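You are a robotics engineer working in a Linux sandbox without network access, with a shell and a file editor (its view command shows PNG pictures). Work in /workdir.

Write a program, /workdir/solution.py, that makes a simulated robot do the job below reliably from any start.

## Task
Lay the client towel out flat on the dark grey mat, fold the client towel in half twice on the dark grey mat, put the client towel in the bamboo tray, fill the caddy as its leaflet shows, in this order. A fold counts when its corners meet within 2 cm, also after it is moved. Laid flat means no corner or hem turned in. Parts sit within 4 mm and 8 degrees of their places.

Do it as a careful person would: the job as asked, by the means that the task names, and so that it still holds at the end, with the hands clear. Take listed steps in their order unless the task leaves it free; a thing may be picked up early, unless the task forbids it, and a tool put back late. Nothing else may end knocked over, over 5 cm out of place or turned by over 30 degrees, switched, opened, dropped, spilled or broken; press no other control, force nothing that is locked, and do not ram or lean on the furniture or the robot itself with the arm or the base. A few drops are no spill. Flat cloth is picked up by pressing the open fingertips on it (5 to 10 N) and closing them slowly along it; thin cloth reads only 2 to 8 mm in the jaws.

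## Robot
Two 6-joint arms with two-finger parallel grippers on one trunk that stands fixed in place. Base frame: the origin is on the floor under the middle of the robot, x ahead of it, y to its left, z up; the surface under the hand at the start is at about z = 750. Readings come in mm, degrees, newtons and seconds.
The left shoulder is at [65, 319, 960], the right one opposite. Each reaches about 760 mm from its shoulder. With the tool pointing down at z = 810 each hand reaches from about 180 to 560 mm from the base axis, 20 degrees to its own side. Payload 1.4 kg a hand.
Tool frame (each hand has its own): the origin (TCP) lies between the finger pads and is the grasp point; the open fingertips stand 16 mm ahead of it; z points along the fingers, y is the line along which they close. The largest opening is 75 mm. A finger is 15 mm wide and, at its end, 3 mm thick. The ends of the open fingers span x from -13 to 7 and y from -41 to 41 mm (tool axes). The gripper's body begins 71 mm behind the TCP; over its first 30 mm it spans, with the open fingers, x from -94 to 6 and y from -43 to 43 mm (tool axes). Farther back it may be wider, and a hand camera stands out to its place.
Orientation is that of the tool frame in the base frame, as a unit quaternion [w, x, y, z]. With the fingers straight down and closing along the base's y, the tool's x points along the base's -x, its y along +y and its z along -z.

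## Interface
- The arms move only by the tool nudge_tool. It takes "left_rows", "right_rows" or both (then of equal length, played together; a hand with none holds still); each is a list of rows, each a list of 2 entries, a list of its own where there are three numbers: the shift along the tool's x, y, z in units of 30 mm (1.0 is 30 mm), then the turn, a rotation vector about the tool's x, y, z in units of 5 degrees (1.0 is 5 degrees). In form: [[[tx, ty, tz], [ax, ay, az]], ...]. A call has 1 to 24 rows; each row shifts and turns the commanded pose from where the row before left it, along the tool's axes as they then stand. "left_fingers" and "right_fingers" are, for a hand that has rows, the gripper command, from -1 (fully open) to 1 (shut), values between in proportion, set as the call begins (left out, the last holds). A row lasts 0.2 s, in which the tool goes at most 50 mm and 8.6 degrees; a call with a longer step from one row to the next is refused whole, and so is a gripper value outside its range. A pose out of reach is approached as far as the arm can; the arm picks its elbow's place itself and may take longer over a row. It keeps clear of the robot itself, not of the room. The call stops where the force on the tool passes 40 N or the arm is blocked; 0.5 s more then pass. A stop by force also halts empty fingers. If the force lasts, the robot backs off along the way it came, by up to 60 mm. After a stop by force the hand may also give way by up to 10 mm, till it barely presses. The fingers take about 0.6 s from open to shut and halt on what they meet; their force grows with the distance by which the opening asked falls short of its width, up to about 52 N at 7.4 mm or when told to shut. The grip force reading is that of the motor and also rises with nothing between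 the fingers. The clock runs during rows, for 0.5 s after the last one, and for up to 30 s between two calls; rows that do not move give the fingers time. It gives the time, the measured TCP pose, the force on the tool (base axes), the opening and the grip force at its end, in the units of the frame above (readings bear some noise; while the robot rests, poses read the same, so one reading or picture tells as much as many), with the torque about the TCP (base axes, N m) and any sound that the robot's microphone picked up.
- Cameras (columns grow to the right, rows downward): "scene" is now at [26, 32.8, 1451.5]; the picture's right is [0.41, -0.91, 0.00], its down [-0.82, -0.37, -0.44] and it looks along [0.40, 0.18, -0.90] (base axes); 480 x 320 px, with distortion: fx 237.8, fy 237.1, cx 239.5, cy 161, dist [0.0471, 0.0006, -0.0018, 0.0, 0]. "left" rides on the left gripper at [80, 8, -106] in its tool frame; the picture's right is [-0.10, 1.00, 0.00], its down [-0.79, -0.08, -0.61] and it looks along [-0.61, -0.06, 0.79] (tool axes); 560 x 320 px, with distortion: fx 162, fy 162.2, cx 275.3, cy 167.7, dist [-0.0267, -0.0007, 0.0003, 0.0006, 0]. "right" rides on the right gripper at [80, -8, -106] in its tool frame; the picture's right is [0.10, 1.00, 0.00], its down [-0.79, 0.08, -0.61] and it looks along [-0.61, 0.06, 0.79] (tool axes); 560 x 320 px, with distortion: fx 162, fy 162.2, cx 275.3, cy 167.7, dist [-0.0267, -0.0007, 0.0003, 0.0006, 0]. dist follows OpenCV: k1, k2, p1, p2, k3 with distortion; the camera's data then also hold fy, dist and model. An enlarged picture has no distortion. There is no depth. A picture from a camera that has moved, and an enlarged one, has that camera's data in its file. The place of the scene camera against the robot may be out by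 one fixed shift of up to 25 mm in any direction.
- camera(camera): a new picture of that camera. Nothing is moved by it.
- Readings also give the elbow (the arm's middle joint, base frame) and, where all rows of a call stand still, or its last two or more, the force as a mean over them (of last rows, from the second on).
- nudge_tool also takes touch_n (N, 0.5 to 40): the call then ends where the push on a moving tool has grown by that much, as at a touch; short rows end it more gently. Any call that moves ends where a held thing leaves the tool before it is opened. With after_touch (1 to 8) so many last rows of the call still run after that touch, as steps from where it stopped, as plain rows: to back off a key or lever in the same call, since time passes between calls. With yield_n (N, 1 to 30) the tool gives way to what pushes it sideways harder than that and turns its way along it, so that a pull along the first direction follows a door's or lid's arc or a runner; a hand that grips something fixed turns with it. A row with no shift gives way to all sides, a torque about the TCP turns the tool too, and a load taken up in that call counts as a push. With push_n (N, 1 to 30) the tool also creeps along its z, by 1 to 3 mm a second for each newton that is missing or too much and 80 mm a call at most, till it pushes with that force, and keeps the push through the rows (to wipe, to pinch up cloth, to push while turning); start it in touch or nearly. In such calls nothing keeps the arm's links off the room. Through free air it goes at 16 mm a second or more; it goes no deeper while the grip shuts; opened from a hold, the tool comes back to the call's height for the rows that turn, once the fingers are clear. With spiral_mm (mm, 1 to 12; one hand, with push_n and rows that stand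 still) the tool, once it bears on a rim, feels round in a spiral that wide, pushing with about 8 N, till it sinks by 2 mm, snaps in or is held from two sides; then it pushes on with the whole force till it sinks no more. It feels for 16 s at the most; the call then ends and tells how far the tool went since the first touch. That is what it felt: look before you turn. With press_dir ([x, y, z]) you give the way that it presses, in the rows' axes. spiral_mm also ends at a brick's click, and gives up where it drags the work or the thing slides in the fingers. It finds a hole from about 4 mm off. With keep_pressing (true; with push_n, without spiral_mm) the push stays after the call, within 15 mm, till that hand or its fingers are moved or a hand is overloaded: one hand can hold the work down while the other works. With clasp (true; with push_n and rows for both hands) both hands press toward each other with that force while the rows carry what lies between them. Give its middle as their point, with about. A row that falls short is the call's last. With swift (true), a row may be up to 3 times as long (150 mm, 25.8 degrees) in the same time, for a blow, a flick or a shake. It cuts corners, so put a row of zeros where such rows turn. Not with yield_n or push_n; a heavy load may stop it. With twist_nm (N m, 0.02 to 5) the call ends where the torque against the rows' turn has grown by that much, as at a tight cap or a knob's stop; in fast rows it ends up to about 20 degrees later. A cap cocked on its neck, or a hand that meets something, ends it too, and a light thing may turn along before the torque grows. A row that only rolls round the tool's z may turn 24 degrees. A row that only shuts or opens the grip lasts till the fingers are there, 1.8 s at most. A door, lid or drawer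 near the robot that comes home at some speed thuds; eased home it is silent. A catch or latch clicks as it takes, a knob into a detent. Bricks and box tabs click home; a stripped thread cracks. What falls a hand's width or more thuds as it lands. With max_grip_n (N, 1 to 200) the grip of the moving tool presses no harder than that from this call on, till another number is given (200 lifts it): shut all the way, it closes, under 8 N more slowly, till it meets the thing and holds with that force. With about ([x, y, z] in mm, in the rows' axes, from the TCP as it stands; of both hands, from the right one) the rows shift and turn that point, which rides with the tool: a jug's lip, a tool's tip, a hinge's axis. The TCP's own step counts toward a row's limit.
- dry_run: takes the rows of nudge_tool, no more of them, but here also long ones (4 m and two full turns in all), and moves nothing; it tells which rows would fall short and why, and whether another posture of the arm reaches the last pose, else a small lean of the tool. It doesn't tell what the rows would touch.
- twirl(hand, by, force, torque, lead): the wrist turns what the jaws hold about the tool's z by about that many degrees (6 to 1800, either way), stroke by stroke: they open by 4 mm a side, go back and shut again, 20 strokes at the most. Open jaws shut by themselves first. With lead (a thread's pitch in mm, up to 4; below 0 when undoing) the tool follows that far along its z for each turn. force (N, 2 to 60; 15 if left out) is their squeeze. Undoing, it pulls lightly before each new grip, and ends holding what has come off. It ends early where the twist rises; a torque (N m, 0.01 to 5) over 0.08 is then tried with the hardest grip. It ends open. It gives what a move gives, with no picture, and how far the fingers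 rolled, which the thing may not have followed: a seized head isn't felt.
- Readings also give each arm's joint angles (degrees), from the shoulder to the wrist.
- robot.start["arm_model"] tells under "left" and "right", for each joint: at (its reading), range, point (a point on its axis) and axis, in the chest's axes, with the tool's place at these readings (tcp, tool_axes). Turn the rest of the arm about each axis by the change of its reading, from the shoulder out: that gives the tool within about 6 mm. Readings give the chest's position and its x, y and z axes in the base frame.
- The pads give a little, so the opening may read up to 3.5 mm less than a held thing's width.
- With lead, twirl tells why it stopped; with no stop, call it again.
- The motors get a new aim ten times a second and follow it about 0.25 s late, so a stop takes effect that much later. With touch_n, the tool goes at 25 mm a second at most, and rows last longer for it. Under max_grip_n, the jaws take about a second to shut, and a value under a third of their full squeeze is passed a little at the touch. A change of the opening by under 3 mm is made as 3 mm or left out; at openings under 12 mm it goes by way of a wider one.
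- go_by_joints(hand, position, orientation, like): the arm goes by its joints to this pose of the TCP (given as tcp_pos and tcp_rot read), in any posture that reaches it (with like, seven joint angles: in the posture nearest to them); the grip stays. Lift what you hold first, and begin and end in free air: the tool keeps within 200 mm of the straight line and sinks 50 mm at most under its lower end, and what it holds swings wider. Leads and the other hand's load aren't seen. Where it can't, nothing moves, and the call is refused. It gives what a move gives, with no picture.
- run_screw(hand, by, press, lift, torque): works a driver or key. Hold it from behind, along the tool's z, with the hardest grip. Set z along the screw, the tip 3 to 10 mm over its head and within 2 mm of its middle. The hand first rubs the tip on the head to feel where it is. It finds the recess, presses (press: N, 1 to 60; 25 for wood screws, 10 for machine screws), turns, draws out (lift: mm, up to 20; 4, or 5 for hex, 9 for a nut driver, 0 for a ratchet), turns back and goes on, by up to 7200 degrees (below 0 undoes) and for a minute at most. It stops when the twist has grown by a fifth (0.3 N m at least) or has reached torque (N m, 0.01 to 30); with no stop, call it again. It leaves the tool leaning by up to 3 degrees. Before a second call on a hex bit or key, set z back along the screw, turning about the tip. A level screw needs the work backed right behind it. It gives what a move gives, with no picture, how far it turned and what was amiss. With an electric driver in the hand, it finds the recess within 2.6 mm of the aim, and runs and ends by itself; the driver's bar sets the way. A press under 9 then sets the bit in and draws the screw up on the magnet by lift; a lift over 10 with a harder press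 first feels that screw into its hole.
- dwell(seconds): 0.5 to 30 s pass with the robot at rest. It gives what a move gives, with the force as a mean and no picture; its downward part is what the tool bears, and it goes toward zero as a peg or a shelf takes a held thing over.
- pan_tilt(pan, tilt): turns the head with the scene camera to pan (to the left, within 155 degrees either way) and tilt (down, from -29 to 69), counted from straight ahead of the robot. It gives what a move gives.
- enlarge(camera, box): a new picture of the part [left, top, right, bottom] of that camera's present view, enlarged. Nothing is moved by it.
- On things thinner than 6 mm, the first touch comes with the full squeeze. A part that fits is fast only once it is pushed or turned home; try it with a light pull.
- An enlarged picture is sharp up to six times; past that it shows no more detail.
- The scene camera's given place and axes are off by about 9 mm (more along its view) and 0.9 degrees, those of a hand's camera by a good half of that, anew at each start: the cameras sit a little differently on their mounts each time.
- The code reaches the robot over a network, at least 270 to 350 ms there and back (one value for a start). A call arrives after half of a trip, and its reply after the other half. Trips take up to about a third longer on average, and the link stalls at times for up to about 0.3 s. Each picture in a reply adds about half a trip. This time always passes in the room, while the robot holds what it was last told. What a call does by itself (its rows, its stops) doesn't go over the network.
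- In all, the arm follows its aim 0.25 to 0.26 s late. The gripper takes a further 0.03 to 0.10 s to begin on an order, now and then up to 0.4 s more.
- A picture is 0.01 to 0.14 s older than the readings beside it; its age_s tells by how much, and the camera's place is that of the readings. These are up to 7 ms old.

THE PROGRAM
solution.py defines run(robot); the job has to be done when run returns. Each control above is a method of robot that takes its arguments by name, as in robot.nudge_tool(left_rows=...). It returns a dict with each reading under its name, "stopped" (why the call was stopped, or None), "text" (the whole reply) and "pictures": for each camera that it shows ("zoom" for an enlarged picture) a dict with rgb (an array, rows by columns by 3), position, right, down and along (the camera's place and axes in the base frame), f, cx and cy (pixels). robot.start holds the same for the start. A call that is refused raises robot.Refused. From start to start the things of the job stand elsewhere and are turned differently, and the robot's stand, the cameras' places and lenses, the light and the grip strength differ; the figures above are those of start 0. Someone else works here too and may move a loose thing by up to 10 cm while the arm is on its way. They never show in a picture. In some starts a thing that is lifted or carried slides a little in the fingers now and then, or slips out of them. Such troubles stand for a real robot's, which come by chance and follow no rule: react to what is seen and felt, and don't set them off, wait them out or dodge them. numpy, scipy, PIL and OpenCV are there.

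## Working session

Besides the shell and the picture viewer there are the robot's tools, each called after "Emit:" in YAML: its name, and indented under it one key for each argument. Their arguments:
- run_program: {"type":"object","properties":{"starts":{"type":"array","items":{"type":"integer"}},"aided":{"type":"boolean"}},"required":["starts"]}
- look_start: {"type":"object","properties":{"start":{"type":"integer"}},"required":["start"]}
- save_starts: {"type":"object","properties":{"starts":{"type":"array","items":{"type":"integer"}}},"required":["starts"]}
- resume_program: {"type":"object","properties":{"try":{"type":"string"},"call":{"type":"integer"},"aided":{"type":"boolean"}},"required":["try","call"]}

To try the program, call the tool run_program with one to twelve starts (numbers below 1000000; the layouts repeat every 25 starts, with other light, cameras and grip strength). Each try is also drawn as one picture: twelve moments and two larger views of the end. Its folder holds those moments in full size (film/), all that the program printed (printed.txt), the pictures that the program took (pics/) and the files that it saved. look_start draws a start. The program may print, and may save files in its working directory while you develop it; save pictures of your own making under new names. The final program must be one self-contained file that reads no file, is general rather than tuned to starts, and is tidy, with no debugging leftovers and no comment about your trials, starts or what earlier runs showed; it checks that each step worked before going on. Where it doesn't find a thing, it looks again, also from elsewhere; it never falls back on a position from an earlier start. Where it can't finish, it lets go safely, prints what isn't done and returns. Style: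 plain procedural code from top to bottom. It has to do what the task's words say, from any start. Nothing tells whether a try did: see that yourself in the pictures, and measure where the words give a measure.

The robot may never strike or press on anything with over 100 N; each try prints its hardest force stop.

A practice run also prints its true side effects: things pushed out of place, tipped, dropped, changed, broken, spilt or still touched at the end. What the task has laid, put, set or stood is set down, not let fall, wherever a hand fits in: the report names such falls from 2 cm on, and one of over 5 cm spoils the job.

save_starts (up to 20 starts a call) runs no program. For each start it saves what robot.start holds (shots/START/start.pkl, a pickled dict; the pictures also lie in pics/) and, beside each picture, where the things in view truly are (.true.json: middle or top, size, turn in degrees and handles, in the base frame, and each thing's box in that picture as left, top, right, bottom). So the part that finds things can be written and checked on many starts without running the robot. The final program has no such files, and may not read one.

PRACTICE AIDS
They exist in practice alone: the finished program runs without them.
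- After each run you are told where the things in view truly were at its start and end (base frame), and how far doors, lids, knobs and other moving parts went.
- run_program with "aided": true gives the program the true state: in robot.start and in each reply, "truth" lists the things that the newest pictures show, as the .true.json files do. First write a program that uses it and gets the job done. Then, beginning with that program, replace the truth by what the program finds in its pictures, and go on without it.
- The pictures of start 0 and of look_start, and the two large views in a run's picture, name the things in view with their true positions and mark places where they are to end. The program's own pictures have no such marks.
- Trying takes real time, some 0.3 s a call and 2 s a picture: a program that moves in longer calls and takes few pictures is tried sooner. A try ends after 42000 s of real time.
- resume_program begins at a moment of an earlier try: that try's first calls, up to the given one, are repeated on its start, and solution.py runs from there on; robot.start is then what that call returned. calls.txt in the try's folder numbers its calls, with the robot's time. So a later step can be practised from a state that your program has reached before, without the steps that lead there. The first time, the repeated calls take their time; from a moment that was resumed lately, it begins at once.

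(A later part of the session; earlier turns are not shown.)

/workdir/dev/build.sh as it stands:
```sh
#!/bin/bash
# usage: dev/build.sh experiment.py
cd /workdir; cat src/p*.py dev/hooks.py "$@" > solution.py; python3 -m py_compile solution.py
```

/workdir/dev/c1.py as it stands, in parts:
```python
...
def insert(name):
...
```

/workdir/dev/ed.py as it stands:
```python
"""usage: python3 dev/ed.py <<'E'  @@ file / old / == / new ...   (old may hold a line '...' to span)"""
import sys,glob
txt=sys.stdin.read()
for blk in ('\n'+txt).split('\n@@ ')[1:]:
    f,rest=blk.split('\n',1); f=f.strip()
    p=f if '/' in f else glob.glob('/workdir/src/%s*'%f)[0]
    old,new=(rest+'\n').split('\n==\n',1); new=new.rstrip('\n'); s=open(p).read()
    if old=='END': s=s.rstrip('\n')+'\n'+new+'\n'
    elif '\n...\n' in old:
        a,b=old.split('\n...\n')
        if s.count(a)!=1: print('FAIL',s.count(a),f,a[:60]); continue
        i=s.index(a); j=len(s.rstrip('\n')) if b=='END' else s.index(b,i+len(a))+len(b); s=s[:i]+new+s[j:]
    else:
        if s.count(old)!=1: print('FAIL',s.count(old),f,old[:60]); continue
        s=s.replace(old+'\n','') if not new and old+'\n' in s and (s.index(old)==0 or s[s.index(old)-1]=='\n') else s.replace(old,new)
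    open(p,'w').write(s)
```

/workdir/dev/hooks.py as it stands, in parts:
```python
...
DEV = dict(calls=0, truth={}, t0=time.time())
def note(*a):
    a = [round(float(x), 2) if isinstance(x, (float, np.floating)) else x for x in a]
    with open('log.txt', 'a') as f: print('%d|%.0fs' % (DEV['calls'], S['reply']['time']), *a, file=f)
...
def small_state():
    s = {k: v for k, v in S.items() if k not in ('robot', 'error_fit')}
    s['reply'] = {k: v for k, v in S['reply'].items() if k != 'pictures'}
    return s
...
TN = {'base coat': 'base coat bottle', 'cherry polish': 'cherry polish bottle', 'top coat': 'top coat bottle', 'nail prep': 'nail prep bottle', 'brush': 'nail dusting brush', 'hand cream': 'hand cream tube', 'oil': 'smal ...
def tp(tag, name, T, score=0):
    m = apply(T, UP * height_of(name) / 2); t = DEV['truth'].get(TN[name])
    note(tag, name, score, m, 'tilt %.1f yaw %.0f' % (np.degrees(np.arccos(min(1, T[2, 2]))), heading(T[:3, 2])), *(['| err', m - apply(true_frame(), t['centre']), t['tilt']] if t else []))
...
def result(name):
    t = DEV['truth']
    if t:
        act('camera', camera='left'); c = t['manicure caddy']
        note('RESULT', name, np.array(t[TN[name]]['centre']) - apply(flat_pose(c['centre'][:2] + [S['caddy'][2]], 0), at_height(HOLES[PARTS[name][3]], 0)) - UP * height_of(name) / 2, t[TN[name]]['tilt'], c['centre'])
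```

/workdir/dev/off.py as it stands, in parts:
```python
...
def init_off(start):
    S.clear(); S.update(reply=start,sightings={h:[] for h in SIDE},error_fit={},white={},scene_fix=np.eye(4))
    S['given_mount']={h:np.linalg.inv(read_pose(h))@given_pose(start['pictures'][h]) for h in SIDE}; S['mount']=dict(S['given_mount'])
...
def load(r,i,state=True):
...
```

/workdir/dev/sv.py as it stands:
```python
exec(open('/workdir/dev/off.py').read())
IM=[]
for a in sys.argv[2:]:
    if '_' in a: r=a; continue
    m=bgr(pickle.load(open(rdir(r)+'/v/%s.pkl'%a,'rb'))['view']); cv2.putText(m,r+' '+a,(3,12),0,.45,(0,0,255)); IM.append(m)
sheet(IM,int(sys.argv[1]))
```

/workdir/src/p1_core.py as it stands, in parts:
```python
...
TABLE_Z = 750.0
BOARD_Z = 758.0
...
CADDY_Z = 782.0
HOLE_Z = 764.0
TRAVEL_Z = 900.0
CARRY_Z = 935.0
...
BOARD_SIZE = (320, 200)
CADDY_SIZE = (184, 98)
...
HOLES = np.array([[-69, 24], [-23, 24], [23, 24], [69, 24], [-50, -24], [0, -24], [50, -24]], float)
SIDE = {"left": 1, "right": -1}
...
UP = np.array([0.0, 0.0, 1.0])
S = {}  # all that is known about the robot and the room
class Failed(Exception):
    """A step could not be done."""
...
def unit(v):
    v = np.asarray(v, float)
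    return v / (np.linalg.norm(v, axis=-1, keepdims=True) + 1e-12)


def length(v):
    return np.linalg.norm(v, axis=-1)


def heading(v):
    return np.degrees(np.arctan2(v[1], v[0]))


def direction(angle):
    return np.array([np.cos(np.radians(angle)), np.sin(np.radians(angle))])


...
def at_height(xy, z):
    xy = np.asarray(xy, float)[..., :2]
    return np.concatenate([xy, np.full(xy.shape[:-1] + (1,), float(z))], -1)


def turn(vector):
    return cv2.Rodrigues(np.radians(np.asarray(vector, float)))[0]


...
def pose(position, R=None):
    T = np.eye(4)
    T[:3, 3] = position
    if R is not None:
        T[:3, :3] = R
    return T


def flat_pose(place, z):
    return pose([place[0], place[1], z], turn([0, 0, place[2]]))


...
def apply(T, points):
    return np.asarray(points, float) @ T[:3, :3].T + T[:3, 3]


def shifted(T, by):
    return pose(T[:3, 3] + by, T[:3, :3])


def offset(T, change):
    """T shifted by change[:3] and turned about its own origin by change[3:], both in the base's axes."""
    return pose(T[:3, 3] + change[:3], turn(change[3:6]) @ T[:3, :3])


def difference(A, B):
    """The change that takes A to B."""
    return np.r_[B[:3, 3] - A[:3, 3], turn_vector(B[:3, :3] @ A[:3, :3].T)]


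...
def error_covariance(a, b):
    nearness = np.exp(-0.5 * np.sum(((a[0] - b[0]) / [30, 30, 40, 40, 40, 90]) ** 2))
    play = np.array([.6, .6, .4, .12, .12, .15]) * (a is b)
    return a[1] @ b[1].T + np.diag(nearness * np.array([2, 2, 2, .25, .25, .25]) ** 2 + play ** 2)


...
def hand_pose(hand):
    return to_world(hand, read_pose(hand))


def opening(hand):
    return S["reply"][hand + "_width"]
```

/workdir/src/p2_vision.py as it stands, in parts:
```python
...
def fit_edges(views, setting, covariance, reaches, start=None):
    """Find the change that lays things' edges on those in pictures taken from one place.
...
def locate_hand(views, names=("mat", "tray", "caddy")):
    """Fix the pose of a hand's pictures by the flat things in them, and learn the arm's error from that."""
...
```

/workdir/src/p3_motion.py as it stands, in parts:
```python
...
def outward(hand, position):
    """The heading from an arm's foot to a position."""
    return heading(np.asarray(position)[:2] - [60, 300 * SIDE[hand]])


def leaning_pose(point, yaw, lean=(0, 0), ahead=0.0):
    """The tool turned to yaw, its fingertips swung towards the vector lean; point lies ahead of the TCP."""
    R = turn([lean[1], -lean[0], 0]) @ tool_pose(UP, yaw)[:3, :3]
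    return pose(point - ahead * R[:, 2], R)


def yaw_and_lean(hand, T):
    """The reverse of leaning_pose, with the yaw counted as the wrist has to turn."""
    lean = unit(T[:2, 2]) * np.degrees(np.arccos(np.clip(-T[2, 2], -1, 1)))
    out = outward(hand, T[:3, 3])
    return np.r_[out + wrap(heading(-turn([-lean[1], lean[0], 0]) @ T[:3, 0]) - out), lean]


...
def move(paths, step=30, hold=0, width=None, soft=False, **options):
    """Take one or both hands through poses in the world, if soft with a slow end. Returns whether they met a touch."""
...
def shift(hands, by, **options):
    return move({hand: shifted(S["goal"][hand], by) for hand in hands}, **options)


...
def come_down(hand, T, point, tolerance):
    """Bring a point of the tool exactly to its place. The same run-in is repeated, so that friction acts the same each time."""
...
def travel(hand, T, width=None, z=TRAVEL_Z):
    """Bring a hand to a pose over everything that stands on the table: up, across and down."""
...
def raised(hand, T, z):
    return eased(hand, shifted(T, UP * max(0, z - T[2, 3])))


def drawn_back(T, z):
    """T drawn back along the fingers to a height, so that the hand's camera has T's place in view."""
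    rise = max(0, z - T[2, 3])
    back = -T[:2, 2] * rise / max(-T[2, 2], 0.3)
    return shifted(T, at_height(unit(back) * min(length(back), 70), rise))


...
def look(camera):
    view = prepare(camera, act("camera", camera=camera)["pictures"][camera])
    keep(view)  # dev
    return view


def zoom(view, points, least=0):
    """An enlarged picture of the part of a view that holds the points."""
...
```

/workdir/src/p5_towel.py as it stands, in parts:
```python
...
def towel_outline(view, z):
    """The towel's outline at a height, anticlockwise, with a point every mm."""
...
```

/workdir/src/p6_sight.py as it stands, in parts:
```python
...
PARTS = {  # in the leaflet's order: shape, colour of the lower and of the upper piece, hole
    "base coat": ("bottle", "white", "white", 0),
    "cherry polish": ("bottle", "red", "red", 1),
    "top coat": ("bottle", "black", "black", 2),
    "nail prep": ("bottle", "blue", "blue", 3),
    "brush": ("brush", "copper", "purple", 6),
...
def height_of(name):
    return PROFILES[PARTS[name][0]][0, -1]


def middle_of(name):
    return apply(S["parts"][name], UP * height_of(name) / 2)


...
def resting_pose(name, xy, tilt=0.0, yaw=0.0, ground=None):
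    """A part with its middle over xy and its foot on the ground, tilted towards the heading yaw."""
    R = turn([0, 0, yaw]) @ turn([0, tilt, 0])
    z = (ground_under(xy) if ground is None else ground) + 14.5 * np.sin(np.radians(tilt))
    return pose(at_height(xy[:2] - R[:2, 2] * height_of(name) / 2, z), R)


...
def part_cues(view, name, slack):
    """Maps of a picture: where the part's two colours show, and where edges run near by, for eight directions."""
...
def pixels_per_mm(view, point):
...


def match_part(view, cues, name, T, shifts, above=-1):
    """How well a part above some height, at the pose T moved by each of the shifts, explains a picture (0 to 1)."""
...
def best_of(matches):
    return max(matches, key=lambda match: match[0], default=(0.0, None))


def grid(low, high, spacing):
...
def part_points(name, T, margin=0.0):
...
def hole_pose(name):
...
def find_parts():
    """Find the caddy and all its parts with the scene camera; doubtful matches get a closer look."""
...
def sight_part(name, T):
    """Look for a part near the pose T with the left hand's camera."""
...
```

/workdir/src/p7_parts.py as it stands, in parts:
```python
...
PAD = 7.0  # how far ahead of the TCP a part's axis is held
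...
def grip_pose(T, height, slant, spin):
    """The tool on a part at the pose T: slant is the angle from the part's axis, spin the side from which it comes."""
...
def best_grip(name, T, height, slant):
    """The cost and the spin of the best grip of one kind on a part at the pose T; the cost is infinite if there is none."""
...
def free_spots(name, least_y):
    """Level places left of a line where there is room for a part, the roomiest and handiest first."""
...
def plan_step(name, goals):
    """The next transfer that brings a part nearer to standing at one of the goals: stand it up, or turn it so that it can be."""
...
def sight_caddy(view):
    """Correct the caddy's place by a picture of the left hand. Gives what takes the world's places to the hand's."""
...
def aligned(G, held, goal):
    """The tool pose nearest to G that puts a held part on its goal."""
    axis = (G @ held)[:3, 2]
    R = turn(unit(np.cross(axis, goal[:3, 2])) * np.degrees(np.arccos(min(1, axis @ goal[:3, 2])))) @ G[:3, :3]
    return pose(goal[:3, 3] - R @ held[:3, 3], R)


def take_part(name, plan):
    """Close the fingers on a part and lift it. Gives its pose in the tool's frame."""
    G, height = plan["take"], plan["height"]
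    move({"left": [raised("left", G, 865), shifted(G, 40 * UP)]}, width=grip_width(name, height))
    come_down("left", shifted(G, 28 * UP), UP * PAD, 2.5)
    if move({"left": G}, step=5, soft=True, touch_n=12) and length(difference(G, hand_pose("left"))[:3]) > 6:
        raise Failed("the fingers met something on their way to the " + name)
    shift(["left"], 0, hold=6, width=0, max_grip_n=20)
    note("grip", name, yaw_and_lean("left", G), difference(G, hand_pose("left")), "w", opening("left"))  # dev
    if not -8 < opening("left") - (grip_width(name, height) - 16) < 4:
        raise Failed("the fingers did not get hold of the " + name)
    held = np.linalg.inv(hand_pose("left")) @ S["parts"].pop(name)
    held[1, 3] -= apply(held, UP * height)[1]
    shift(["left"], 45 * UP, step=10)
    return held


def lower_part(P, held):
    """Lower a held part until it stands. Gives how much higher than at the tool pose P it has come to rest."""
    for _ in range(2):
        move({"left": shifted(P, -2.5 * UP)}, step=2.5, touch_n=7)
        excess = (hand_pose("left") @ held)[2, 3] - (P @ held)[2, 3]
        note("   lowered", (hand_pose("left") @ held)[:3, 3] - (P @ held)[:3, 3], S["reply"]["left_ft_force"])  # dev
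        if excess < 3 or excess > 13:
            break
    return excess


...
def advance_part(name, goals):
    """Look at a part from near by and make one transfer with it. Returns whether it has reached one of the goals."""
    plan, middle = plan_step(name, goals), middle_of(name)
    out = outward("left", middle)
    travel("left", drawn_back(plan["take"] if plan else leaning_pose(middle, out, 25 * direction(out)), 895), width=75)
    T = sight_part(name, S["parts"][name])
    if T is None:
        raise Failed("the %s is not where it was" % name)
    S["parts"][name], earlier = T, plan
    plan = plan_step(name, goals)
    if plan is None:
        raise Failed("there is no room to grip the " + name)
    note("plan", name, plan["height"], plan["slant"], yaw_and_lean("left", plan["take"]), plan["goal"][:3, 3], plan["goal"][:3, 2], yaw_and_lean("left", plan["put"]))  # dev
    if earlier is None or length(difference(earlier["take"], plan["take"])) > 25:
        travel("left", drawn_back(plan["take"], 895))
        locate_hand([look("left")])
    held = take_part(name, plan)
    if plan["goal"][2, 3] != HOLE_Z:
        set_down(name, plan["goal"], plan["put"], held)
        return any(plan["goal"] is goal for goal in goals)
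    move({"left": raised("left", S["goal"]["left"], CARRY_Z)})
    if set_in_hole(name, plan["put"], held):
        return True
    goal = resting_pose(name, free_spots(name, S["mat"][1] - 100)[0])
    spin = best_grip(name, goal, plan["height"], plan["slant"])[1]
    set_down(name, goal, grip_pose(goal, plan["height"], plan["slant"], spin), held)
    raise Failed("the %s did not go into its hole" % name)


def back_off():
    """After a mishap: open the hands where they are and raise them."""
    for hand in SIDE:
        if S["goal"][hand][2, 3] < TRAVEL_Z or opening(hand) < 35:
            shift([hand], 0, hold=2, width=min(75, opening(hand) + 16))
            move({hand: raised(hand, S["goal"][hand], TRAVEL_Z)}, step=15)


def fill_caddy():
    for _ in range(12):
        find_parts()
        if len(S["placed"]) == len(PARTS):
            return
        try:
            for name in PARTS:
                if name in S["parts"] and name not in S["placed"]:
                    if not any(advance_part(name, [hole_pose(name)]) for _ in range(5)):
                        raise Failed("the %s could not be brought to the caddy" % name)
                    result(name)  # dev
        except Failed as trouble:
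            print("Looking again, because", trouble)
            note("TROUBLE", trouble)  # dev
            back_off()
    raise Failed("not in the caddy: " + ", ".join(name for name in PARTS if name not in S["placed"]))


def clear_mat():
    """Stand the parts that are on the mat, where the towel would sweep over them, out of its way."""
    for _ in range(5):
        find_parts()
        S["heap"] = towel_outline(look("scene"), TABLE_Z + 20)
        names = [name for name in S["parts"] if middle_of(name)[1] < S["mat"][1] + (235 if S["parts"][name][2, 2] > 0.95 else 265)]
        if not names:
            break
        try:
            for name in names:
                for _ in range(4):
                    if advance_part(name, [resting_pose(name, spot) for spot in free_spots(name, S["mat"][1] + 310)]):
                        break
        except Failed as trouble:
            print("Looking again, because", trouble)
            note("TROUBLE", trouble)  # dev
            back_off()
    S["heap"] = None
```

```bash
cd /workdir && awk -F'|' '($1>=137 && $1<=170) || ($1>=353 && $1<=429)' runs/019_start13/log.txt | grep -v "locate" | cut -c1-200; echo; awk -F'|' '($1>=299 && $1<=388)' runs/019_start8/log.txt | grep -v locate | cut -c1-200; ls runs/019_start13/s_1[3-7]*  runs/019_start13/s_4[0-2]* runs/019_start8/s_3*
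```

```text
137|314s RESULT base coat [ -0.3  -0.9 764. ] 0 [439.0, 519.0, 770.0]
141|320s sighted cherry polish 0.87 [203.1 601.2 797. ] tilt 0.0 yaw 0 | err [ 0.1  0.2 -0. ] 0
141|320s plan cherry polish 58 20 [60.  10.  17.3] [411.1 556.4 764. ] [0. 0. 1.] [30.  17.3 10. ]
143|327s    come [-3.1 -1.1  1.7]
145|331s    come [ 0.2 -0.5 -0. ]
147|337s grip cherry polish [60.  10.  17.3] [ 1.1 -0.7 -1.6  0.2  0.1 -0.2] w 17.8
152|342s    held [ 6.  0.  4.  0. -3.  0.] [ 0.9  0.5  0.6  0.4  1.7 -0. ] w 16.1
152|342s    held cherry polish 0.26 [376.7 538.7 890. ] tilt 2.5 yaw 40 | err [ 1.7  1.7 17. ] 11
153|342s    caddy [ 0.1  0.   0.1 -0.   0.1 -0.  -0.4  0.6 -0.1] {'caddy': 181}
155|348s    come [-0.3  0.   3.9]
157|348s    caddy [-0.   0.2  1.  -0.   0.1  0.   0.2 -0.9 -0.1] {'caddy': 174}
158|351s    come [13.7  9.2  8.9]
160|355s    come [18.7 10.6  3.2]
162|358s    come [16.8  5.2  2.9]
164|362s    come [-18.2 -18.  -11.8]
166|365s    come [-8.7 -9.7 -4.7]
167|368s    lowered [-6.6 -8.6 -6.5] [0.9, 0.3, 3.3]
170|372s RESULT cherry polish [-22.4 -26.4 757. ] 90 [439.0, 519.0, 770.0]
353|676s RESULT hand cream [ -0.7  -1.  763.5] 0 [439.0, 519.0, 770.0]
357|682s    rejected
358|682s sighted oil 0.75 [272.5 770.9 765.7] tilt 88.2 yaw 89 | err [-2.5  1.9  1.7] 90
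358|682s plan oil 29 100 [88.9  0.2 11.8] [424.6 306.8 764.5] [-0.4  0.9  0. ] [112.   -3.7   9.3]
360|688s    come [-0.3 -0.9  3. ]
362|694s grip oil [88.9  0.2 11.8] [ 0.2 -0.5  1.9 -0.1 -0.2 -0.3] w 28.0
367|702s    held [-2.  0. -4.  0.  0.  0.] [-2.3 -0.1 -2.4 -0.3  1.  -0.3] w 28.0
367|702s    held oil 0.8 [416.7 322.6 910.6] tilt 90.6 yaw 112 | err [-0.3  1.6 -0.4] 92
369|707s    come [-0.6 -0.4  1.6]
370|709s    lowered [-0.3 -1.1 -0.7] [-0.8, 0.4, 1.3]
376|717s sighted oil 0.73 [407.1 341.7 764.5] tilt 90.0 yaw 112 | err [-0.9  1.7  0.5] 90
376|717s plan oil 29 55 [112.4  13.4 -32.4] [410. 343. 750.] [0. 0. 1.] [-20.   51.7 -18.8]
378|723s    come [-1.9  0.1  0.5]
380|730s grip oil [112.4  13.4 -32.4] [-0.8 -1.2  0.4  0.  -0.2 -0.3] w 27.6
386|742s    held [ 0.  0.  6.  0. 30.  0.] [ 0.8  1.2  1.6 -0.4  0.2  0. ] w 27.6
386|742s    held oil 0.18 [343.1 366.  919.4] tilt 1.0 yaw 39 | err [ 0.1  1.  -1.6] 2
388|747s    come [-3.7 -2.4 -0.7]
390|750s    come [-0.2  0.4 -0.7]
391|752s    lowered [ 0.8  0.5 -2.1] [-1.4, 0.9, 3.3]
397|761s sighted oil 0.87 [407.9 342.2 789. ] tilt 0.0 yaw -180 | err [ 0.9  1.2 -0. ] 0
397|761s plan oil 58 25 [10.  24.6  4.3] [383.2 509.8 764. ] [0. 0. 1.] [20.  23.5  8.6]
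399|767s    come [-2.8 -2.1  0.9]
401|770s    come [-0.2 -0.1 -0.1]
403|776s grip oil [10.  24.6  4.3] [-0.4 -0.2 -1.1 -0.1 -0.1  0.2] w 17.1
408|782s    held [ 0.  0.  0.  0. -3.  0.] [-1.3 -0.5 -0.7 -1.5 -0.2  0.1] w 17.1
408|782s    held oil 0.79 [341.3 495.9 890.9] tilt 1.6 yaw -51 | err [-0.7 -0.1 -0.1] 2
409|782s    caddy [ 0.   0.   0.  -0.   0.  -0.   0.   0.2  0.2] {'caddy': 92}
411|787s    come [21.4 -0.8  9.7]
413|791s    come [-19.3  -2.8  -9.6]
415|794s    come [-6.9  0.2 -1.3]
417|798s    come [-3.2  0.2 -0.6]
419|801s    come [-1.   1.  -0.2]
421|801s    caddy [-0.  -0.1 -0.3 -0.   0.   0.   0.5  0.8 -0.1] {'caddy': 78}
422|804s    come [-1.3 -0.3 -0.6]
424|807s    come [ 0.2 -0.3  0. ]
425|810s    lowered [18.7  6.1  4.7] [1.7, -1.0, 5.7]
426|811s    lowered [18.8  6.1  4.5] [2.2, 0.0, 5.4]
429|814s RESULT oil [ 23.3   9.3 758. ] 85 [438.0, 519.0, 770.0]

299|603s RESULT brush [  1.5   0.7 764. ] 0 [498.0, 623.0, 770.0]
303|609s sighted hand cream 0.76 [280.9 523.9 800.5] tilt 0.0 yaw 180 | err [-1.3 -0.4  0.5] 0
303|609s plan hand cream 64 30 [60. 15. 26.] [520.  632.1 764. ] [0. 0. 1.] [70.  10.3 28.2]
305|615s    come [-1.3 -0.2  0.6]
307|621s grip hand cream [60. 15. 26.] [-0.1  0.1 -0.2 -0.2  0.   0.2] w 25.4
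312|628s    held [0. 0. 0. 0. 0. 0.] [ 0.3  0.6  1.3  0.8  0.  -0.2] w 25.4
312|628s    held hand cream 0.88 [505.6 589.2 887.6] tilt 1.0 yaw 167 | err [-1.5  0.   0.6] 1
313|628s    caddy [-0.2 -0.2 -0.1 -0.   0.   0.   2.7  3.5  0.1] {'caddy': 67}
315|634s    come [-2.2 -0.2 -2.7]
317|634s    caddy [ 0.7  0.5 -2.   0.  -0.  -0.  -3.1 -2.3  0.3] {'caddy': 75}
319|639s    come [-1.5  0.6 -1.9]
321|642s    come [-3.  -3.1 -2.2]
323|646s    come [1.6 0.5 2.5]
325|650s    come [2.4 0.9 0.5]
327|654s    come [-1.7 -1.7 -3.5]
328|655s    lowered [-1.6 -1.8 17.1] [-3.3, -1.4, -1.1]
333|660s    held [0. 0. 0. 0. 0. 0.] [ 0.1 -1.9  0.8  0.  -1.6  0. ] w 25.4
333|660s    held hand cream 0.7 [503.  585.9 880.7] tilt 0.5 yaw -138 | err [-1.2 -2.3 -2.3] 1
334|660s    caddy [ 0.2  0.1 -0.   0.   0.   0.  -1.7 -2.6 -0.2] {'caddy': 126}
336|666s    come [-3.6 -1.9 -5. ]
338|670s    come [-0.7  0.4 -0.1]
340|670s    caddy [ 0.6  0.2  1.6 -0.   0.  -0.  -3.5 -1.1 -0.1] {'caddy': 62}
341|673s    come [2.5 1.1 4.4]
343|677s    come [-1.4 -1.3 -0.8]
345|681s    come [ 1.  -1.2  0.7]
347|684s    come [0.3 0.9 2.5]
349|688s    come [-1.6 -0.8 -3.1]
350|690s    lowered [ 1.1  2.3 18.2] [-6.4, -3.9, -0.3]
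355|694s    held [-2.  0.  0.  0.  0.  0.] [-0.4  0.5 -0.3 -0.8 -1.1  0.1] w 25.4
355|694s    held hand cream 0.79 [501.7 586.2 881.7] tilt 1.7 yaw -86 | err [-2.5  0.  -1.3] 3
356|694s    caddy [-0.1 -0.1 -0.1 -0.   0.   0.   1.7  1.7  0.3] {'caddy': 120}
358|700s    come [-2.6 -0.7 -1.4]
360|700s    caddy [-0.5  0.1 -0.4 -0.1  0.  -0.   2.6 -0.2 -0.1] {'caddy': 88}
361|703s    come [-2.5 -0.7  0.4]
363|706s    come [-0.2  0.2 -0.9]
364|709s    lowered [ 3.8  3.1 17.5] [-7.0, -4.6, -1.7]
369|713s    held [ 0.  0. -2.  0.  3.  0.] [-1.7 -0.2 -1.5 -1.2  5.5  0.2] w 25.4
369|713s    held hand cream 0.92 [502.  585.5 884.6] tilt 4.6 yaw 47 | err [-2.1 -0.6  0.6] 7
370|713s    caddy [ 0.1  0.  -0.2 -0.   0.  -0.  -2.  -0.1  0.1] {'caddy': 119}
372|719s    come [-2.5 -1.1 -0.1]
374|719s    caddy [-0.1  0.   0.2 -0.   0.  -0.   0.8  0.1 -0. ] {'caddy': 80}
375|722s    come [-2.6 -1.7 -0.5]
377|726s    come [-0.1  0.1 -0.5]
378|728s    lowered [ 3.5  4.2 17.7] [-4.9, -2.9, -0.1]
383|734s    held [0. 0. 0. 0. 6. 0.] [ 0.5 -0.5  0.3 -1.1  4.3  0.1] w 25.2
383|734s    held hand cream 0.83 [326.8 421.9 884.5] tilt 5.3 yaw 17 | err [-2.2 -0.2 -2.5] 12
385|739s    come [-2.7 -1.2 -0.4]
386|741s    lowered [ 0.6 -0.4 -1.5] [-0.3, -1.1, 4.2]
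388|745s TROUBLE the hand cream did not go into its hole
runs/019_start13/s_132_caddy.png
runs/019_start13/s_141_sight.png
runs/019_start13/s_152_held.png
runs/019_start13/s_153_caddy.png
runs/019_start13/s_157_caddy.png
runs/019_start13/s_174_sight.png
runs/019_start13/s_408_held.png
runs/019_start13/s_409_caddy.png
runs/019_start13/s_421_caddy.png
runs/019_start8/s_303_sight.png
runs/019_start8/s_312_held.png
runs/019_start8/s_313_caddy.png
runs/019_start8/s_317_caddy.png
runs/019_start8/s_333_held.png
runs/019_start8/s_334_caddy.png
runs/019_start8/s_340_caddy.png
runs/019_start8/s_355_held.png
runs/019_start8/s_356_caddy.png
runs/019_start8/s_360_caddy.png
runs/019_start8/s_369_held.png
runs/019_start8/s_370_caddy.png
runs/019_start8/s_374_caddy.png
runs/019_start8/s_383_held.png
```

```bash
cd /workdir && sed -n '405,428p' runs/019_start13/calls.txt | cut -c1-260; python3 dev/sv.py 3 19_13 151 152 156 407 420 429; ls runs/019_start13/ runs/019_start13/film
```

```text
405 779.7 s nudge_tool
406 781.5 s nudge_tool
407 781.9 s camera
408 782.4 s enlarge
409 783.0 s enlarge
410 785.0 s nudge_tool
411 787.1 s nudge_tool
412 788.6 s nudge_tool
413 790.6 s nudge_tool
414 792.3 s nudge_tool
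415 794.3 s nudge_tool
416 795.6 s nudge_tool
417 797.6 s nudge_tool
418 798.9 s nudge_tool
419 800.9 s nudge_tool
420 801.2 s camera
421 801.7 s enlarge
422 803.9 s nudge_tool
423 805.1 s nudge_tool
424 807.2 s nudge_tool
425 810.0 s nudge_tool
426 811.0 s nudge_tool
427 812.6 s nudge_tool
428 814.5 s nudge_tool
runs/019_start13/:
calls.txt
cp_cal.pkl
cp_clear.pkl
film
film.png
log.txt
pics
printed.txt
s_051_sight.png
s_061_held.png
s_114_sight.png
s_125_held.png
s_126_caddy.png
s_132_caddy.png
s_141_sight.png
s_152_held.png
s_153_caddy.png
s_157_caddy.png
s_174_sight.png
s_183_held.png
s_184_caddy.png
s_190_caddy.png
s_197_held.png
s_198_caddy.png
s_202_caddy.png
s_211_held.png
s_212_caddy.png
s_216_caddy.png
s_233_sight.png
s_245_held.png
s_254_sight.png
s_266_held.png
s_277_sight.png
s_288_held.png
s_289_caddy.png
s_295_caddy.png
s_307_sight.png
s_316_held.png
s_317_caddy.png
s_321_caddy.png
s_332_sight.png
s_341_held.png
s_342_caddy.png
s_348_caddy.png
s_358_sight.png
s_367_held.png
s_376_sight.png
s_386_held.png
s_397_sight.png
s_408_held.png
s_409_caddy.png
s_421_caddy.png
s_449_sight.png
s_473_sight.png
s_496_sight.png
s_520_sight.png
s_548_sight.png
s_571_sight.png
s_600_sight.png
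s_624_sight.png
s_657_sight.png
s_678_sight.png
s_699_sight.png
solution.py
v

runs/019_start13/film:
00_0s.png
01_47s.png
02_117s.png
03_210s.png
04_337s.png
05_462s.png
06_705s.png
07_873s.png
08_1005s.png
09_1193s.png
10_1330s.png
11_1493s.pngTraceback (most recent call last):
  File "/workdir/dev/sv.py", line 5, in <module>
    m=bgr(pickle.load(open(rdir(r)+'/v/%s.pkl'%a,'rb'))['view']); cv2.putText(m,r+' '+a,(3,12),0,.45,(0,0,255)); IM.append(m)
                      ~~~~^^^^^^^^^^^^^^^^^^^^^^^^^^^^
FileNotFoundError: [Errno 2] No such file or directory: '/workdir/runs/019_start13/v/429.pkl'
```

View /workdir/my/a.png

```text
The path /workdir/my/a.png does not exist. Please provide a valid path.
```

```bash
cd /workdir && python3 dev/sv.py 3 19_13 151 152 156 407 420 434
```

```text
(no output)
```

View /workdir/my/a.png

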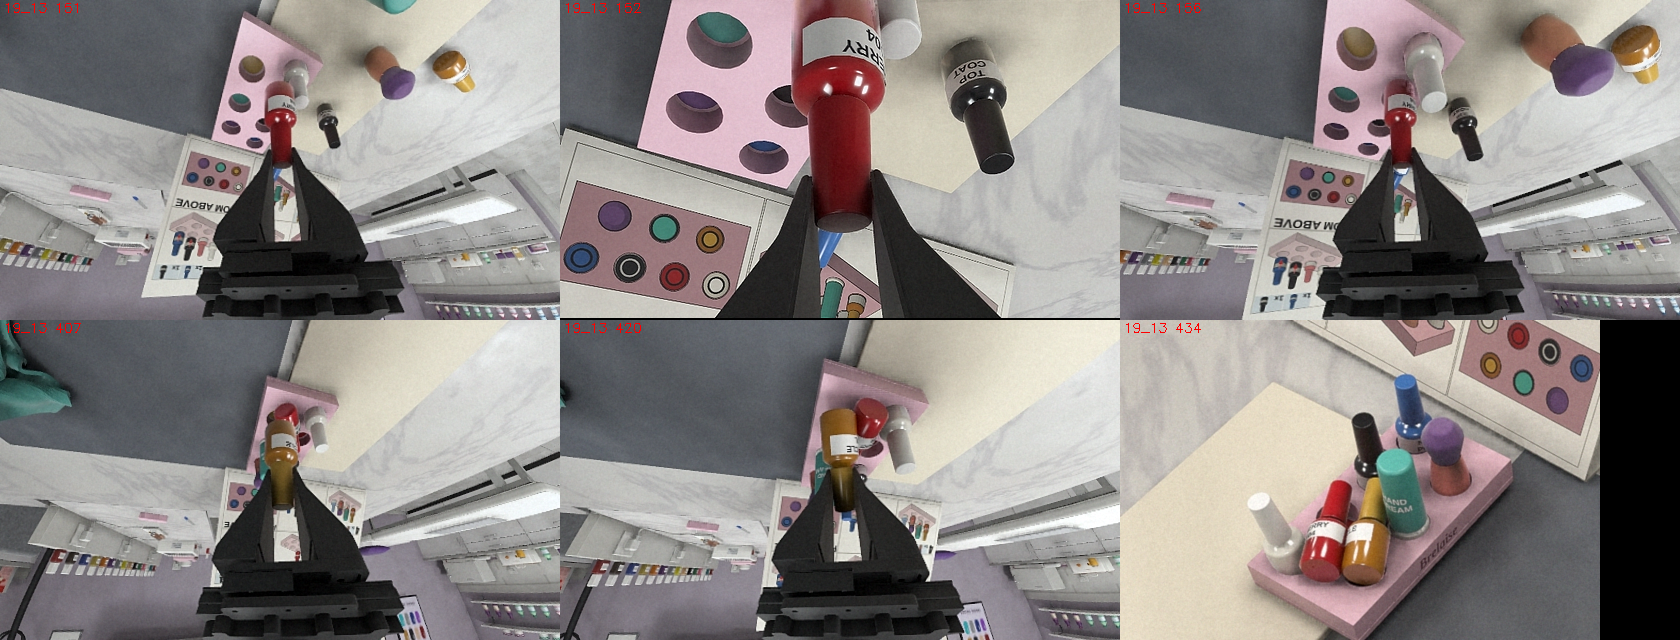

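```bash
cd /workdir && for s in 13 17 8; do grep "in hole" runs/019_start$s/log.txt | awk '{print $NF}' | head -35 | paste -sd' '; done
python3 dev/ed.py <<'E'
@@ p3
        if length(miss * [1, 1, 0.5]) < tolerance:
            return
==
        if length(miss * [1, 1, 0.5]) < tolerance:
            return
        if length(miss) > 14:
            raise Failed("something is in the %s hand's way" % hand)
@@ p6
def ground_under(xy):
...
    return BOARD_Z if on_board else TABLE_Z
==
def beyond_edge(name, size, xy):
    """How far places lie outside of a flat thing, negative inside."""
    return (abs(apply(np.linalg.inv(flat_pose(S[name], 0)), at_height(xy, 0))[..., :2]) - np.divide(size, 2)).max(-1)


def ground_under(xy):
    if beyond_edge("caddy", CADDY_SIZE, xy) < 0:
        return CADDY_Z
    return BOARD_Z if beyond_edge("board", BOARD_SIZE, xy) < 7 else TABLE_Z
@@ p6
    ground = ground_under(middle)
    sight = middle - view["pose"][:3, 3]
    middle = middle + sight / sight[2] * (resting_pose(name, middle, tilt, yaw, ground)[2, 3] - T[2, 3])
==
    sight = middle - view["pose"][:3, 3]
    for ground in (CADDY_Z, BOARD_Z, TABLE_Z)[int(tilt < 85):]:
        place = middle + sight / sight[2] * (resting_pose(name, middle, tilt, yaw, ground)[2, 3] - T[2, 3])
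        if ground_under(place) == ground:
            break
    middle = place
@@ p6
def sits_in_hole(view, name):
...
    return score > 0.55
==
def sits_in_hole(view, name):
    """Whether a part's top shows over its hole."""
    T = hole_pose(name)
    cues = part_cues(view, name, 0.8 * pixels_per_mm(view, T[:3, 3]))
    score = match_part(view, cues, name, T, at_height(grid((-5, -5), (6, 6), 1), 0), above=height_of(name) - 28).max()
    note("   in hole", view["camera"], name, score)  # dev
    return score > (0.3 if name in S["placed"] else 0.45)
@@ p6
    return T if score > 0.36 else None
==
    return T if score > (0.48 if name == "base coat" else 0.36) else None
@@ p7
    from_edge = (abs(apply(np.linalg.inv(flat_pose(S["board"], 0)), at_height(spots, 0))[:, :2]) - np.divide(BOARD_SIZE, 2)).max(1)
==
    from_edge = beyond_edge("board", BOARD_SIZE, spots)
@@ p7
        if hand[:, 2].min() < ground_under(middle) or hand[points[:, 2] < -60, 2].min() < BOARD_Z + 6:
==
        if hand[:, 2].min() < TABLE_Z or hand[points[:, 2] < -60, 2].min() < BOARD_Z + 6:
@@ p7
def measure_held(name, view, held):
...
    return np.linalg.inv(tool) @ T if score > 0.25 else held
==
def measure_held(name, view):
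    """Find where a part really sits in the fingers, from a picture of the left hand's camera."""
    tool, held = hand_pose("left"), S["held"]
    if opening("left") < 8:
        raise Failed("the %s has slipped out of the fingers" % name)
    view = zoom(view, [part_points(name, shifted(tool @ held, -slide * UP), 10) for slide in (0, 20)])
    view["image"] = view["bare"]
    scale = pixels_per_mm(view, apply(tool @ held, UP * 20))

    def setting(change):
        pads = pose(UP * PAD)
        return view["pose"], {name: tool @ offset(pads, change) @ np.linalg.inv(pads) @ held}

    def oddness(change):
        return length(change[..., :3]) / 100 + abs(change[..., 4]) / 200

    cues, shifts = part_cues(view, name, 1.5 * scale), np.insert(grid((-6, -6), (7, 7), 2), 1, 0, 1)
    tries = []
    for slide, swing in grid((0, -30), (25, 31), 1)[::1]:
        if slide % 8 == 0 and swing % 3 == 0:
            pass
    for slide in range(0, 25, 8):
        for swing in range(-30, 31, 3):
            change = np.r_[-slide * tool[2, :3] * [1, 0, 1], 0, swing, 0]
            changes = change + np.c_[shifts, 0 * shifts]
            scores = match_part(view, cues, name, setting(change)[1][name], shifts @ tool[:3, :3].T) * (1 - oddness(changes))
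            tries.append((scores.max(), changes[np.argmax(scores)]))
    reaches = [max(3, round(mm * scale)) for mm in (3, 2, 1.2, 0.8)]
    change = best_of(tries)[1]
    change += fit_edges([view], lambda more: setting(change + more), np.diag([1.5, 1.5, 1.5, 2, 3, 1]) ** 2, reaches)[0]
    T = setting(change)[1][name]
    score = match_part(view, part_cues(view, name, 0.6 * scale), name, T, np.zeros((1, 3)))[0]
    note("   held", change, "w", opening("left")); tp("   held", name, T, score); save_part("held", view, name, T)  # dev
    if score > 0.25 + oddness(change):
        S["held"] = np.linalg.inv(tool) @ T
@@ p7
    for slide, swing in grid((0, -30), (25, 31), 1)[::1]:
        if slide % 8 == 0 and swing % 3 == 0:
            pass
    for slide in range(0, 25, 8):
==
    for slide in range(0, 25, 8):
@@ p7
def aligned(G, held, goal):
    """The tool pose nearest to G that puts a held part on its goal."""
    axis = (G @ held)[:3, 2]
    R = turn(unit(np.cross(axis, goal[:3, 2])) * np.degrees(np.arccos(min(1, axis @ goal[:3, 2])))) @ G[:3, :3]
    return pose(goal[:3, 3] - R @ held[:3, 3], R)
==
def aligned(G, goal):
    """The tool pose nearest to G that puts the held part on its goal."""
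    axis = (G @ S["held"])[:3, 2]
    R = turn(unit(np.cross(axis, goal[:3, 2])) * np.degrees(np.arccos(min(1, axis @ goal[:3, 2])))) @ G[:3, :3]
    return pose(goal[:3, 3] - R @ S["held"][:3, 3], R)
@@ p7
    """Close the fingers on a part and lift it. Gives its pose in the tool's frame."""
==
    """Close the fingers on a part and lift it. Its pose in the tool's frame is kept as "held"."""
@@ p7
    held = np.linalg.inv(hand_pose("left")) @ S["parts"].pop(name)
...
END
==
    S["held"] = np.linalg.inv(hand_pose("left")) @ S["parts"].pop(name)
    S["held"][1, 3] -= apply(S["held"], UP * height)[1]
    shift(["left"], 45 * UP, step=10)


def lower_part(P):
    """Lower the held part until it stands. Returns whether it has come to rest where the tool pose P would have it."""
    for _ in range(2):
        move({"left": shifted(P, -2.5 * UP)}, step=2.5, touch_n=7)
        miss = (hand_pose("left") @ S["held"] - P @ S["held"])[:3, 3]
        note("   lowered", miss, S["reply"]["left_ft_force"], true_miss())  # dev
        if miss[2] < 3 or miss[2] > 13:
            break
    return miss[2] < 6 and length(miss[:2]) < 8


def release_part(name, T):
    shift(["left"], 0, hold=2, width=opening("left") + 16)
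    S["parts"][name], S["held"] = T, None
    shift(["left"], 45 * UP, step=10)


def set_down(name, goal, G):
    travel("left", drawn_back(G, 915), z=CARRY_Z)
    view = look("left")
    locate_hand([view])
    measure_held(name, view)
    P = aligned(G, goal)
    move({"left": [raised("left", P, 915), shifted(P, 25 * UP)]})
    come_down("left", shifted(P, 7 * UP), S["held"][:3, 3], 4)
    lower_part(P)
    release_part(name, goal)


def aim_at_hole(name, G, view):
    """The tool pose that seats the held part in its hole, as the hand's camera sees the two."""
    measure_held(name, view)
    return aligned(G, sight_caddy(view) @ hole_pose(name))


def set_in_hole(name, G):
    move({"left": raised("left", S["goal"]["left"], CARRY_Z)})
    for nudge in (0, 0, -2, 2):
        travel("left", drawn_back(G, 920), z=920)
        view = look("left")
        locate_hand([view])
        P = aim_at_hole(name, G, view)
        move({"left": [raised("left", P, 920), shifted(P, 45 * UP)]}, step=20)
        come_down("left", shifted(P, 30 * UP), S["held"][:3, 3], 3)
        P = shifted(aim_at_hole(name, G, look("left")), nudge * unit(at_height(P[:3, 0], 0)))
        come_down("left", shifted(P, 21.5 * UP), S["held"][:3, 3], 1)
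        if lower_part(P):
            release_part(name, hole_pose(name))
            S["placed"].add(name)
            shift(["left"], 0, hold=1)
            if not sits_in_hole(zoom(look("left"), part_points(name, hole_pose(name), 15)), name):
                raise Failed("the %s does not stand in its hole" % name)
            return
    raise Failed("the %s did not go into its hole" % name)


def advance_part(name, goals):
    """Look at a part from near by and make one transfer with it. Returns whether it has reached one of the goals."""
    DEV["part"] = name  # dev
    plan, middle = plan_step(name, goals), middle_of(name)
    out = outward("left", middle)
    travel("left", drawn_back(plan["take"] if plan else leaning_pose(middle, out, 25 * direction(out)), 895), width=75)
    T = sight_part(name, S["parts"][name])
    if T is None:
        raise Failed("the %s is not where it was" % name)
    S["parts"][name], earlier = T, plan
    plan = plan_step(name, goals)
    if plan is None:
        raise Failed("there is no room to grip the " + name)
    note("plan", name, plan["height"], plan["slant"], yaw_and_lean("left", plan["take"]), plan["goal"][:3, 3], plan["goal"][:3, 2], yaw_and_lean("left", plan["put"]))  # dev
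    if earlier is None or length(difference(earlier["take"], plan["take"])) > 25:
        travel("left", drawn_back(plan["take"], 895))
        locate_hand([look("left")])
    take_part(name, plan)
    try:
        if plan["goal"][2, 3] == HOLE_Z:
            set_in_hole(name, plan["put"])
        else:
            set_down(name, plan["goal"], plan["put"])
    except Failed:
        if S["held"] is not None and opening("left") > 8:
            goal = resting_pose(name, free_spots(name, S["mat"][1] - 100)[0], 0 if plan["goal"][2, 2] > 0.5 else 90, heading(plan["goal"][:3, 2]))
            set_down(name, goal, grip_pose(goal, plan["height"], plan["slant"], best_grip(name, goal, plan["height"], plan["slant"])[1]))
        raise
    return any(plan["goal"] is goal for goal in goals)


def back_off(trouble):
    """After a mishap: open the hands where they are and raise them."""
    print("Looking again, because", trouble)
    note("TROUBLE", trouble)  # dev
    S["held"] = None
    for hand in SIDE:
        if S["goal"][hand][2, 3] < TRAVEL_Z or opening(hand) < 35:
            shift([hand], 0, hold=2, width=min(75, opening(hand) + 16))
            move({hand: raised(hand, S["goal"][hand], TRAVEL_Z)}, step=15)


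def fill_caddy():
    mishaps = dict.fromkeys(PARTS, 0)
    for _ in range(14):
        find_parts()
        if len(S["placed"]) == len(PARTS):
            return
        for name in sorted(set(S["parts"]) - S["placed"], key=lambda name: (mishaps[name] // 2, list(PARTS).index(name))):
            try:
                if not any(advance_part(name, [hole_pose(name)]) for _ in range(5)):
                    raise Failed("the %s could not be brought to the caddy" % name)
                result(name)  # dev
            except Failed as trouble:
                mishaps[name] += 1
                back_off(trouble)
                break
    raise Failed("not in the caddy: " + ", ".join(name for name in PARTS if name not in S["placed"]))


def clear_mat():
    """Stand the parts that are on the mat, where the towel would sweep over them, out of its way."""
    for _ in range(5):
        find_parts()
        S["heap"] = towel_outline(look("scene"), TABLE_Z + 20)
        names = [name for name in S["parts"] if middle_of(name)[1] < S["mat"][1] + (235 if S["parts"][name][2, 2] > 0.95 else 265)]
        if not names:
            break
        try:
            for name in names:
                for _ in range(4):
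                    if advance_part(name, [resting_pose(name, spot) for spot in free_spots(name, S["mat"][1] + 310)]):
                        break
        except Failed as trouble:
            back_off(trouble)
    S["heap"] = None
@@ p7
    if counts["caddy"] < 45:
        return None
==
    if counts["caddy"] < 35:
        raise Failed("the caddy is not where it was")
@@ p9
error_fit={}, parts={}, heap=None)
==
error_fit={}, parts={}, placed=set(), held=None, heap=None)
@@ p3
        note("   come", -miss)  # dev
==
        note("   come", -miss, true_miss())  # dev
@@ dev/hooks.py
END
==
def true_miss():
    t = DEV['truth']; name = DEV.get('part')
    if not t or not name or S.get('held') is None: return ''
    return 'true', np.array(t[TN[name]]['centre']) - apply(flat_pose(t['manicure caddy']['centre'][:2] + [S['caddy'][2]], HOLE_Z), at_height(HOLES[PARTS[name][3]], 0)) - (hand_pose('left') @ S['held'])[:3, 2] * height_of(name) / 2, t[TN[name]]['tilt']
def restore_view(robot, run, i):
    d = pickle.load(open('/workdir/runs/%s/v/%d.pkl' % (run, i), 'rb'))
    S.update(dict(placed=set(), held=None, parts={}, heap=None)); S.update(d['S'], robot=robot, error_fit={}); DEV.update(calls=i, truth=d['truth'])
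    for h in SIDE:
        if S['sightings'][h]:
            last = S['sightings'][h]; K = np.block([[wa @ error_covariance(a, b) @ wb.T for b, wb, _ in last] for a, wa, _ in last])
            S['error_fit'][h] = np.linalg.inv(K + np.eye(len(K))), np.concatenate([v for _, _, v in last])
@@ dev/off.py
END
==
def save_part(*a): pass
def true_miss(): return ''
E
cat > dev/c3.py <<'E'

def run(robot):
    restore_view(robot, '019_start8', 302)
    try:
        for name in ('hand cream', 'oil'):
            any(advance_part(name, [hole_pose(name)]) for _ in range(5)); result(name)
        fill_caddy(); note('DONE')
    except Exception:
        note(traceback.format_exc()[-600:])
E
ls runs/019_start8/v | sort -n | awk '$1>295 && $1<310' | paste -sd' '; dev/build.sh dev/c3.py
```

```text
0.17 0.01 0.02 0.04 0.03 0.02 0.03 0.13 0.01 0.02 0.04 0.03 0.02 0.03 0.1 0.01 0.02 0.03 0.03 0.02 0.04 0.12 0.02 0.56 0.51 0.51 0.52 0.04 0.1 0.02 0.56 0.52 0.51 0.51 0.04
0.09 0.02 0.03 0.01 0.02 0.02 0.02 0.09 0.02 0.02 0.01 0.02 0.02 0.03 0.51 0.46 0.55 0.59 0.57 0.56 0.56 0.52 0.46 0.55 0.59 0.57 0.56 0.56 0.52 0.46 0.55 0.59 0.57 0.56 0.56
0.04 0.01 0.01 0.02 0.04 0.02 0.01 0.04 0.01 0.01 0.01 0.04 0.03 0.01 0.05 0.01 0.01 0.02 0.04 0.02 0.01 0.49 0.5 0.54 0.59 0.58 0.03 0.02 0.48 0.51 0.54 0.59 0.58 0.03 0.02
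30.pkl 31.pkl 302.pkl 303.pkl
```

```bash
cd /workdir && python3 dev/ed.py <<'E'
@@ p6
grid((-5, -5), (6, 6), 1), 0), above
==
grid((-7, -7), (8, 8), 1), 0), above
@@ p6
    return score > (0.3 if name in S["placed"] else 0.45)
==
    return score > 0.3
E
dev/build.sh dev/c3.py
```

```text
(no output)
```

Emit:
resume_program:
  try: "019_start8"
  call: 302
  aided: true

```text
start 8: the program ran to its end; ended at 750 s after 91 calls; force stops 0; side effects: none; picture: runs/020_start8/film.png
truly, at the start (base frame, mm): client towel middle [295.0, 214.0, 779.0], its own corners [[227.0, 134.0, 753.0], [308.0, 243.0, 753.0], [414.0, 310.0, 753.0], [214.0, 134.0, 781.0]], 20% lying open; dark grey mat top [380.0, 250.0, 750.0], turned -90.0 degrees; bamboo tray top [394.0, 2.0, 754.0], turned -70.0 degrees; manicure caddy middle [498.0, 623.0, 770.0], turned 103.0 degrees; base coat bottle middle [205.0, 758.0, 764.0], turned -180.0 degrees; cherry polish bottle middle [332.0, 683.0, 797.0], turned 128.0 degrees; top coat bottle middle [388.0, 570.0, 797.0], turned -9.0 degrees; nail prep bottle middle [200.0, 591.0, 797.0], turned 81.0 degrees; small oil bottle middle [281.0, 583.0, 797.0], turned 21.0 degrees; hand cream tube middle [283.0, 525.0, 800.0], turned -65.0 degrees; nail dusting brush middle [368.0, 464.0, 765.0], turned 175.0 degrees; bamboo tray middle [394.0, 2.0, 760.0], turned -70.0 degrees; caddy board middle [350.0, 602.0, 754.0], turned -90.0 degrees
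truly, at the end (base frame, mm): client towel middle [295.0, 214.0, 779.0], its own corners [[227.0, 134.0, 753.0], [308.0, 243.0, 753.0], [414.0, 310.0, 753.0], [214.0, 134.0, 781.0]], 20% lying open; dark grey mat top [380.0, 250.0, 750.0], turned -90.0 degrees; bamboo tray top [394.0, 2.0, 754.0], turned -70.0 degrees; manicure caddy middle [499.0, 623.0, 770.0], turned 103.0 degrees; base coat bottle middle [491.0, 552.0, 803.0], turned -117.0 degrees; cherry polish bottle middle [481.0, 595.0, 803.0], turned 148.0 degrees; top coat bottle middle [470.0, 640.0, 803.0], turned 40.0 degrees; nail prep bottle middle [460.0, 684.0, 803.0], turned 110.0 degrees; small oil bottle middle [281.0, 583.0, 797.0], turned 21.0 degrees; hand cream tube middle [378.0, 449.0, 792.0], turned -96.0 degrees; nail dusting brush middle [511.0, 678.0, 802.0], turned -133.0 degrees; caddy board middle [350.0, 602.0, 754.0], turned -90.0 degrees; caddy leaflet middle [764.0, 562.0, 883.0], turned -79.0 degrees; bamboo tray middle [394.0, 2.0, 760.0], turned -70.0 degrees
```

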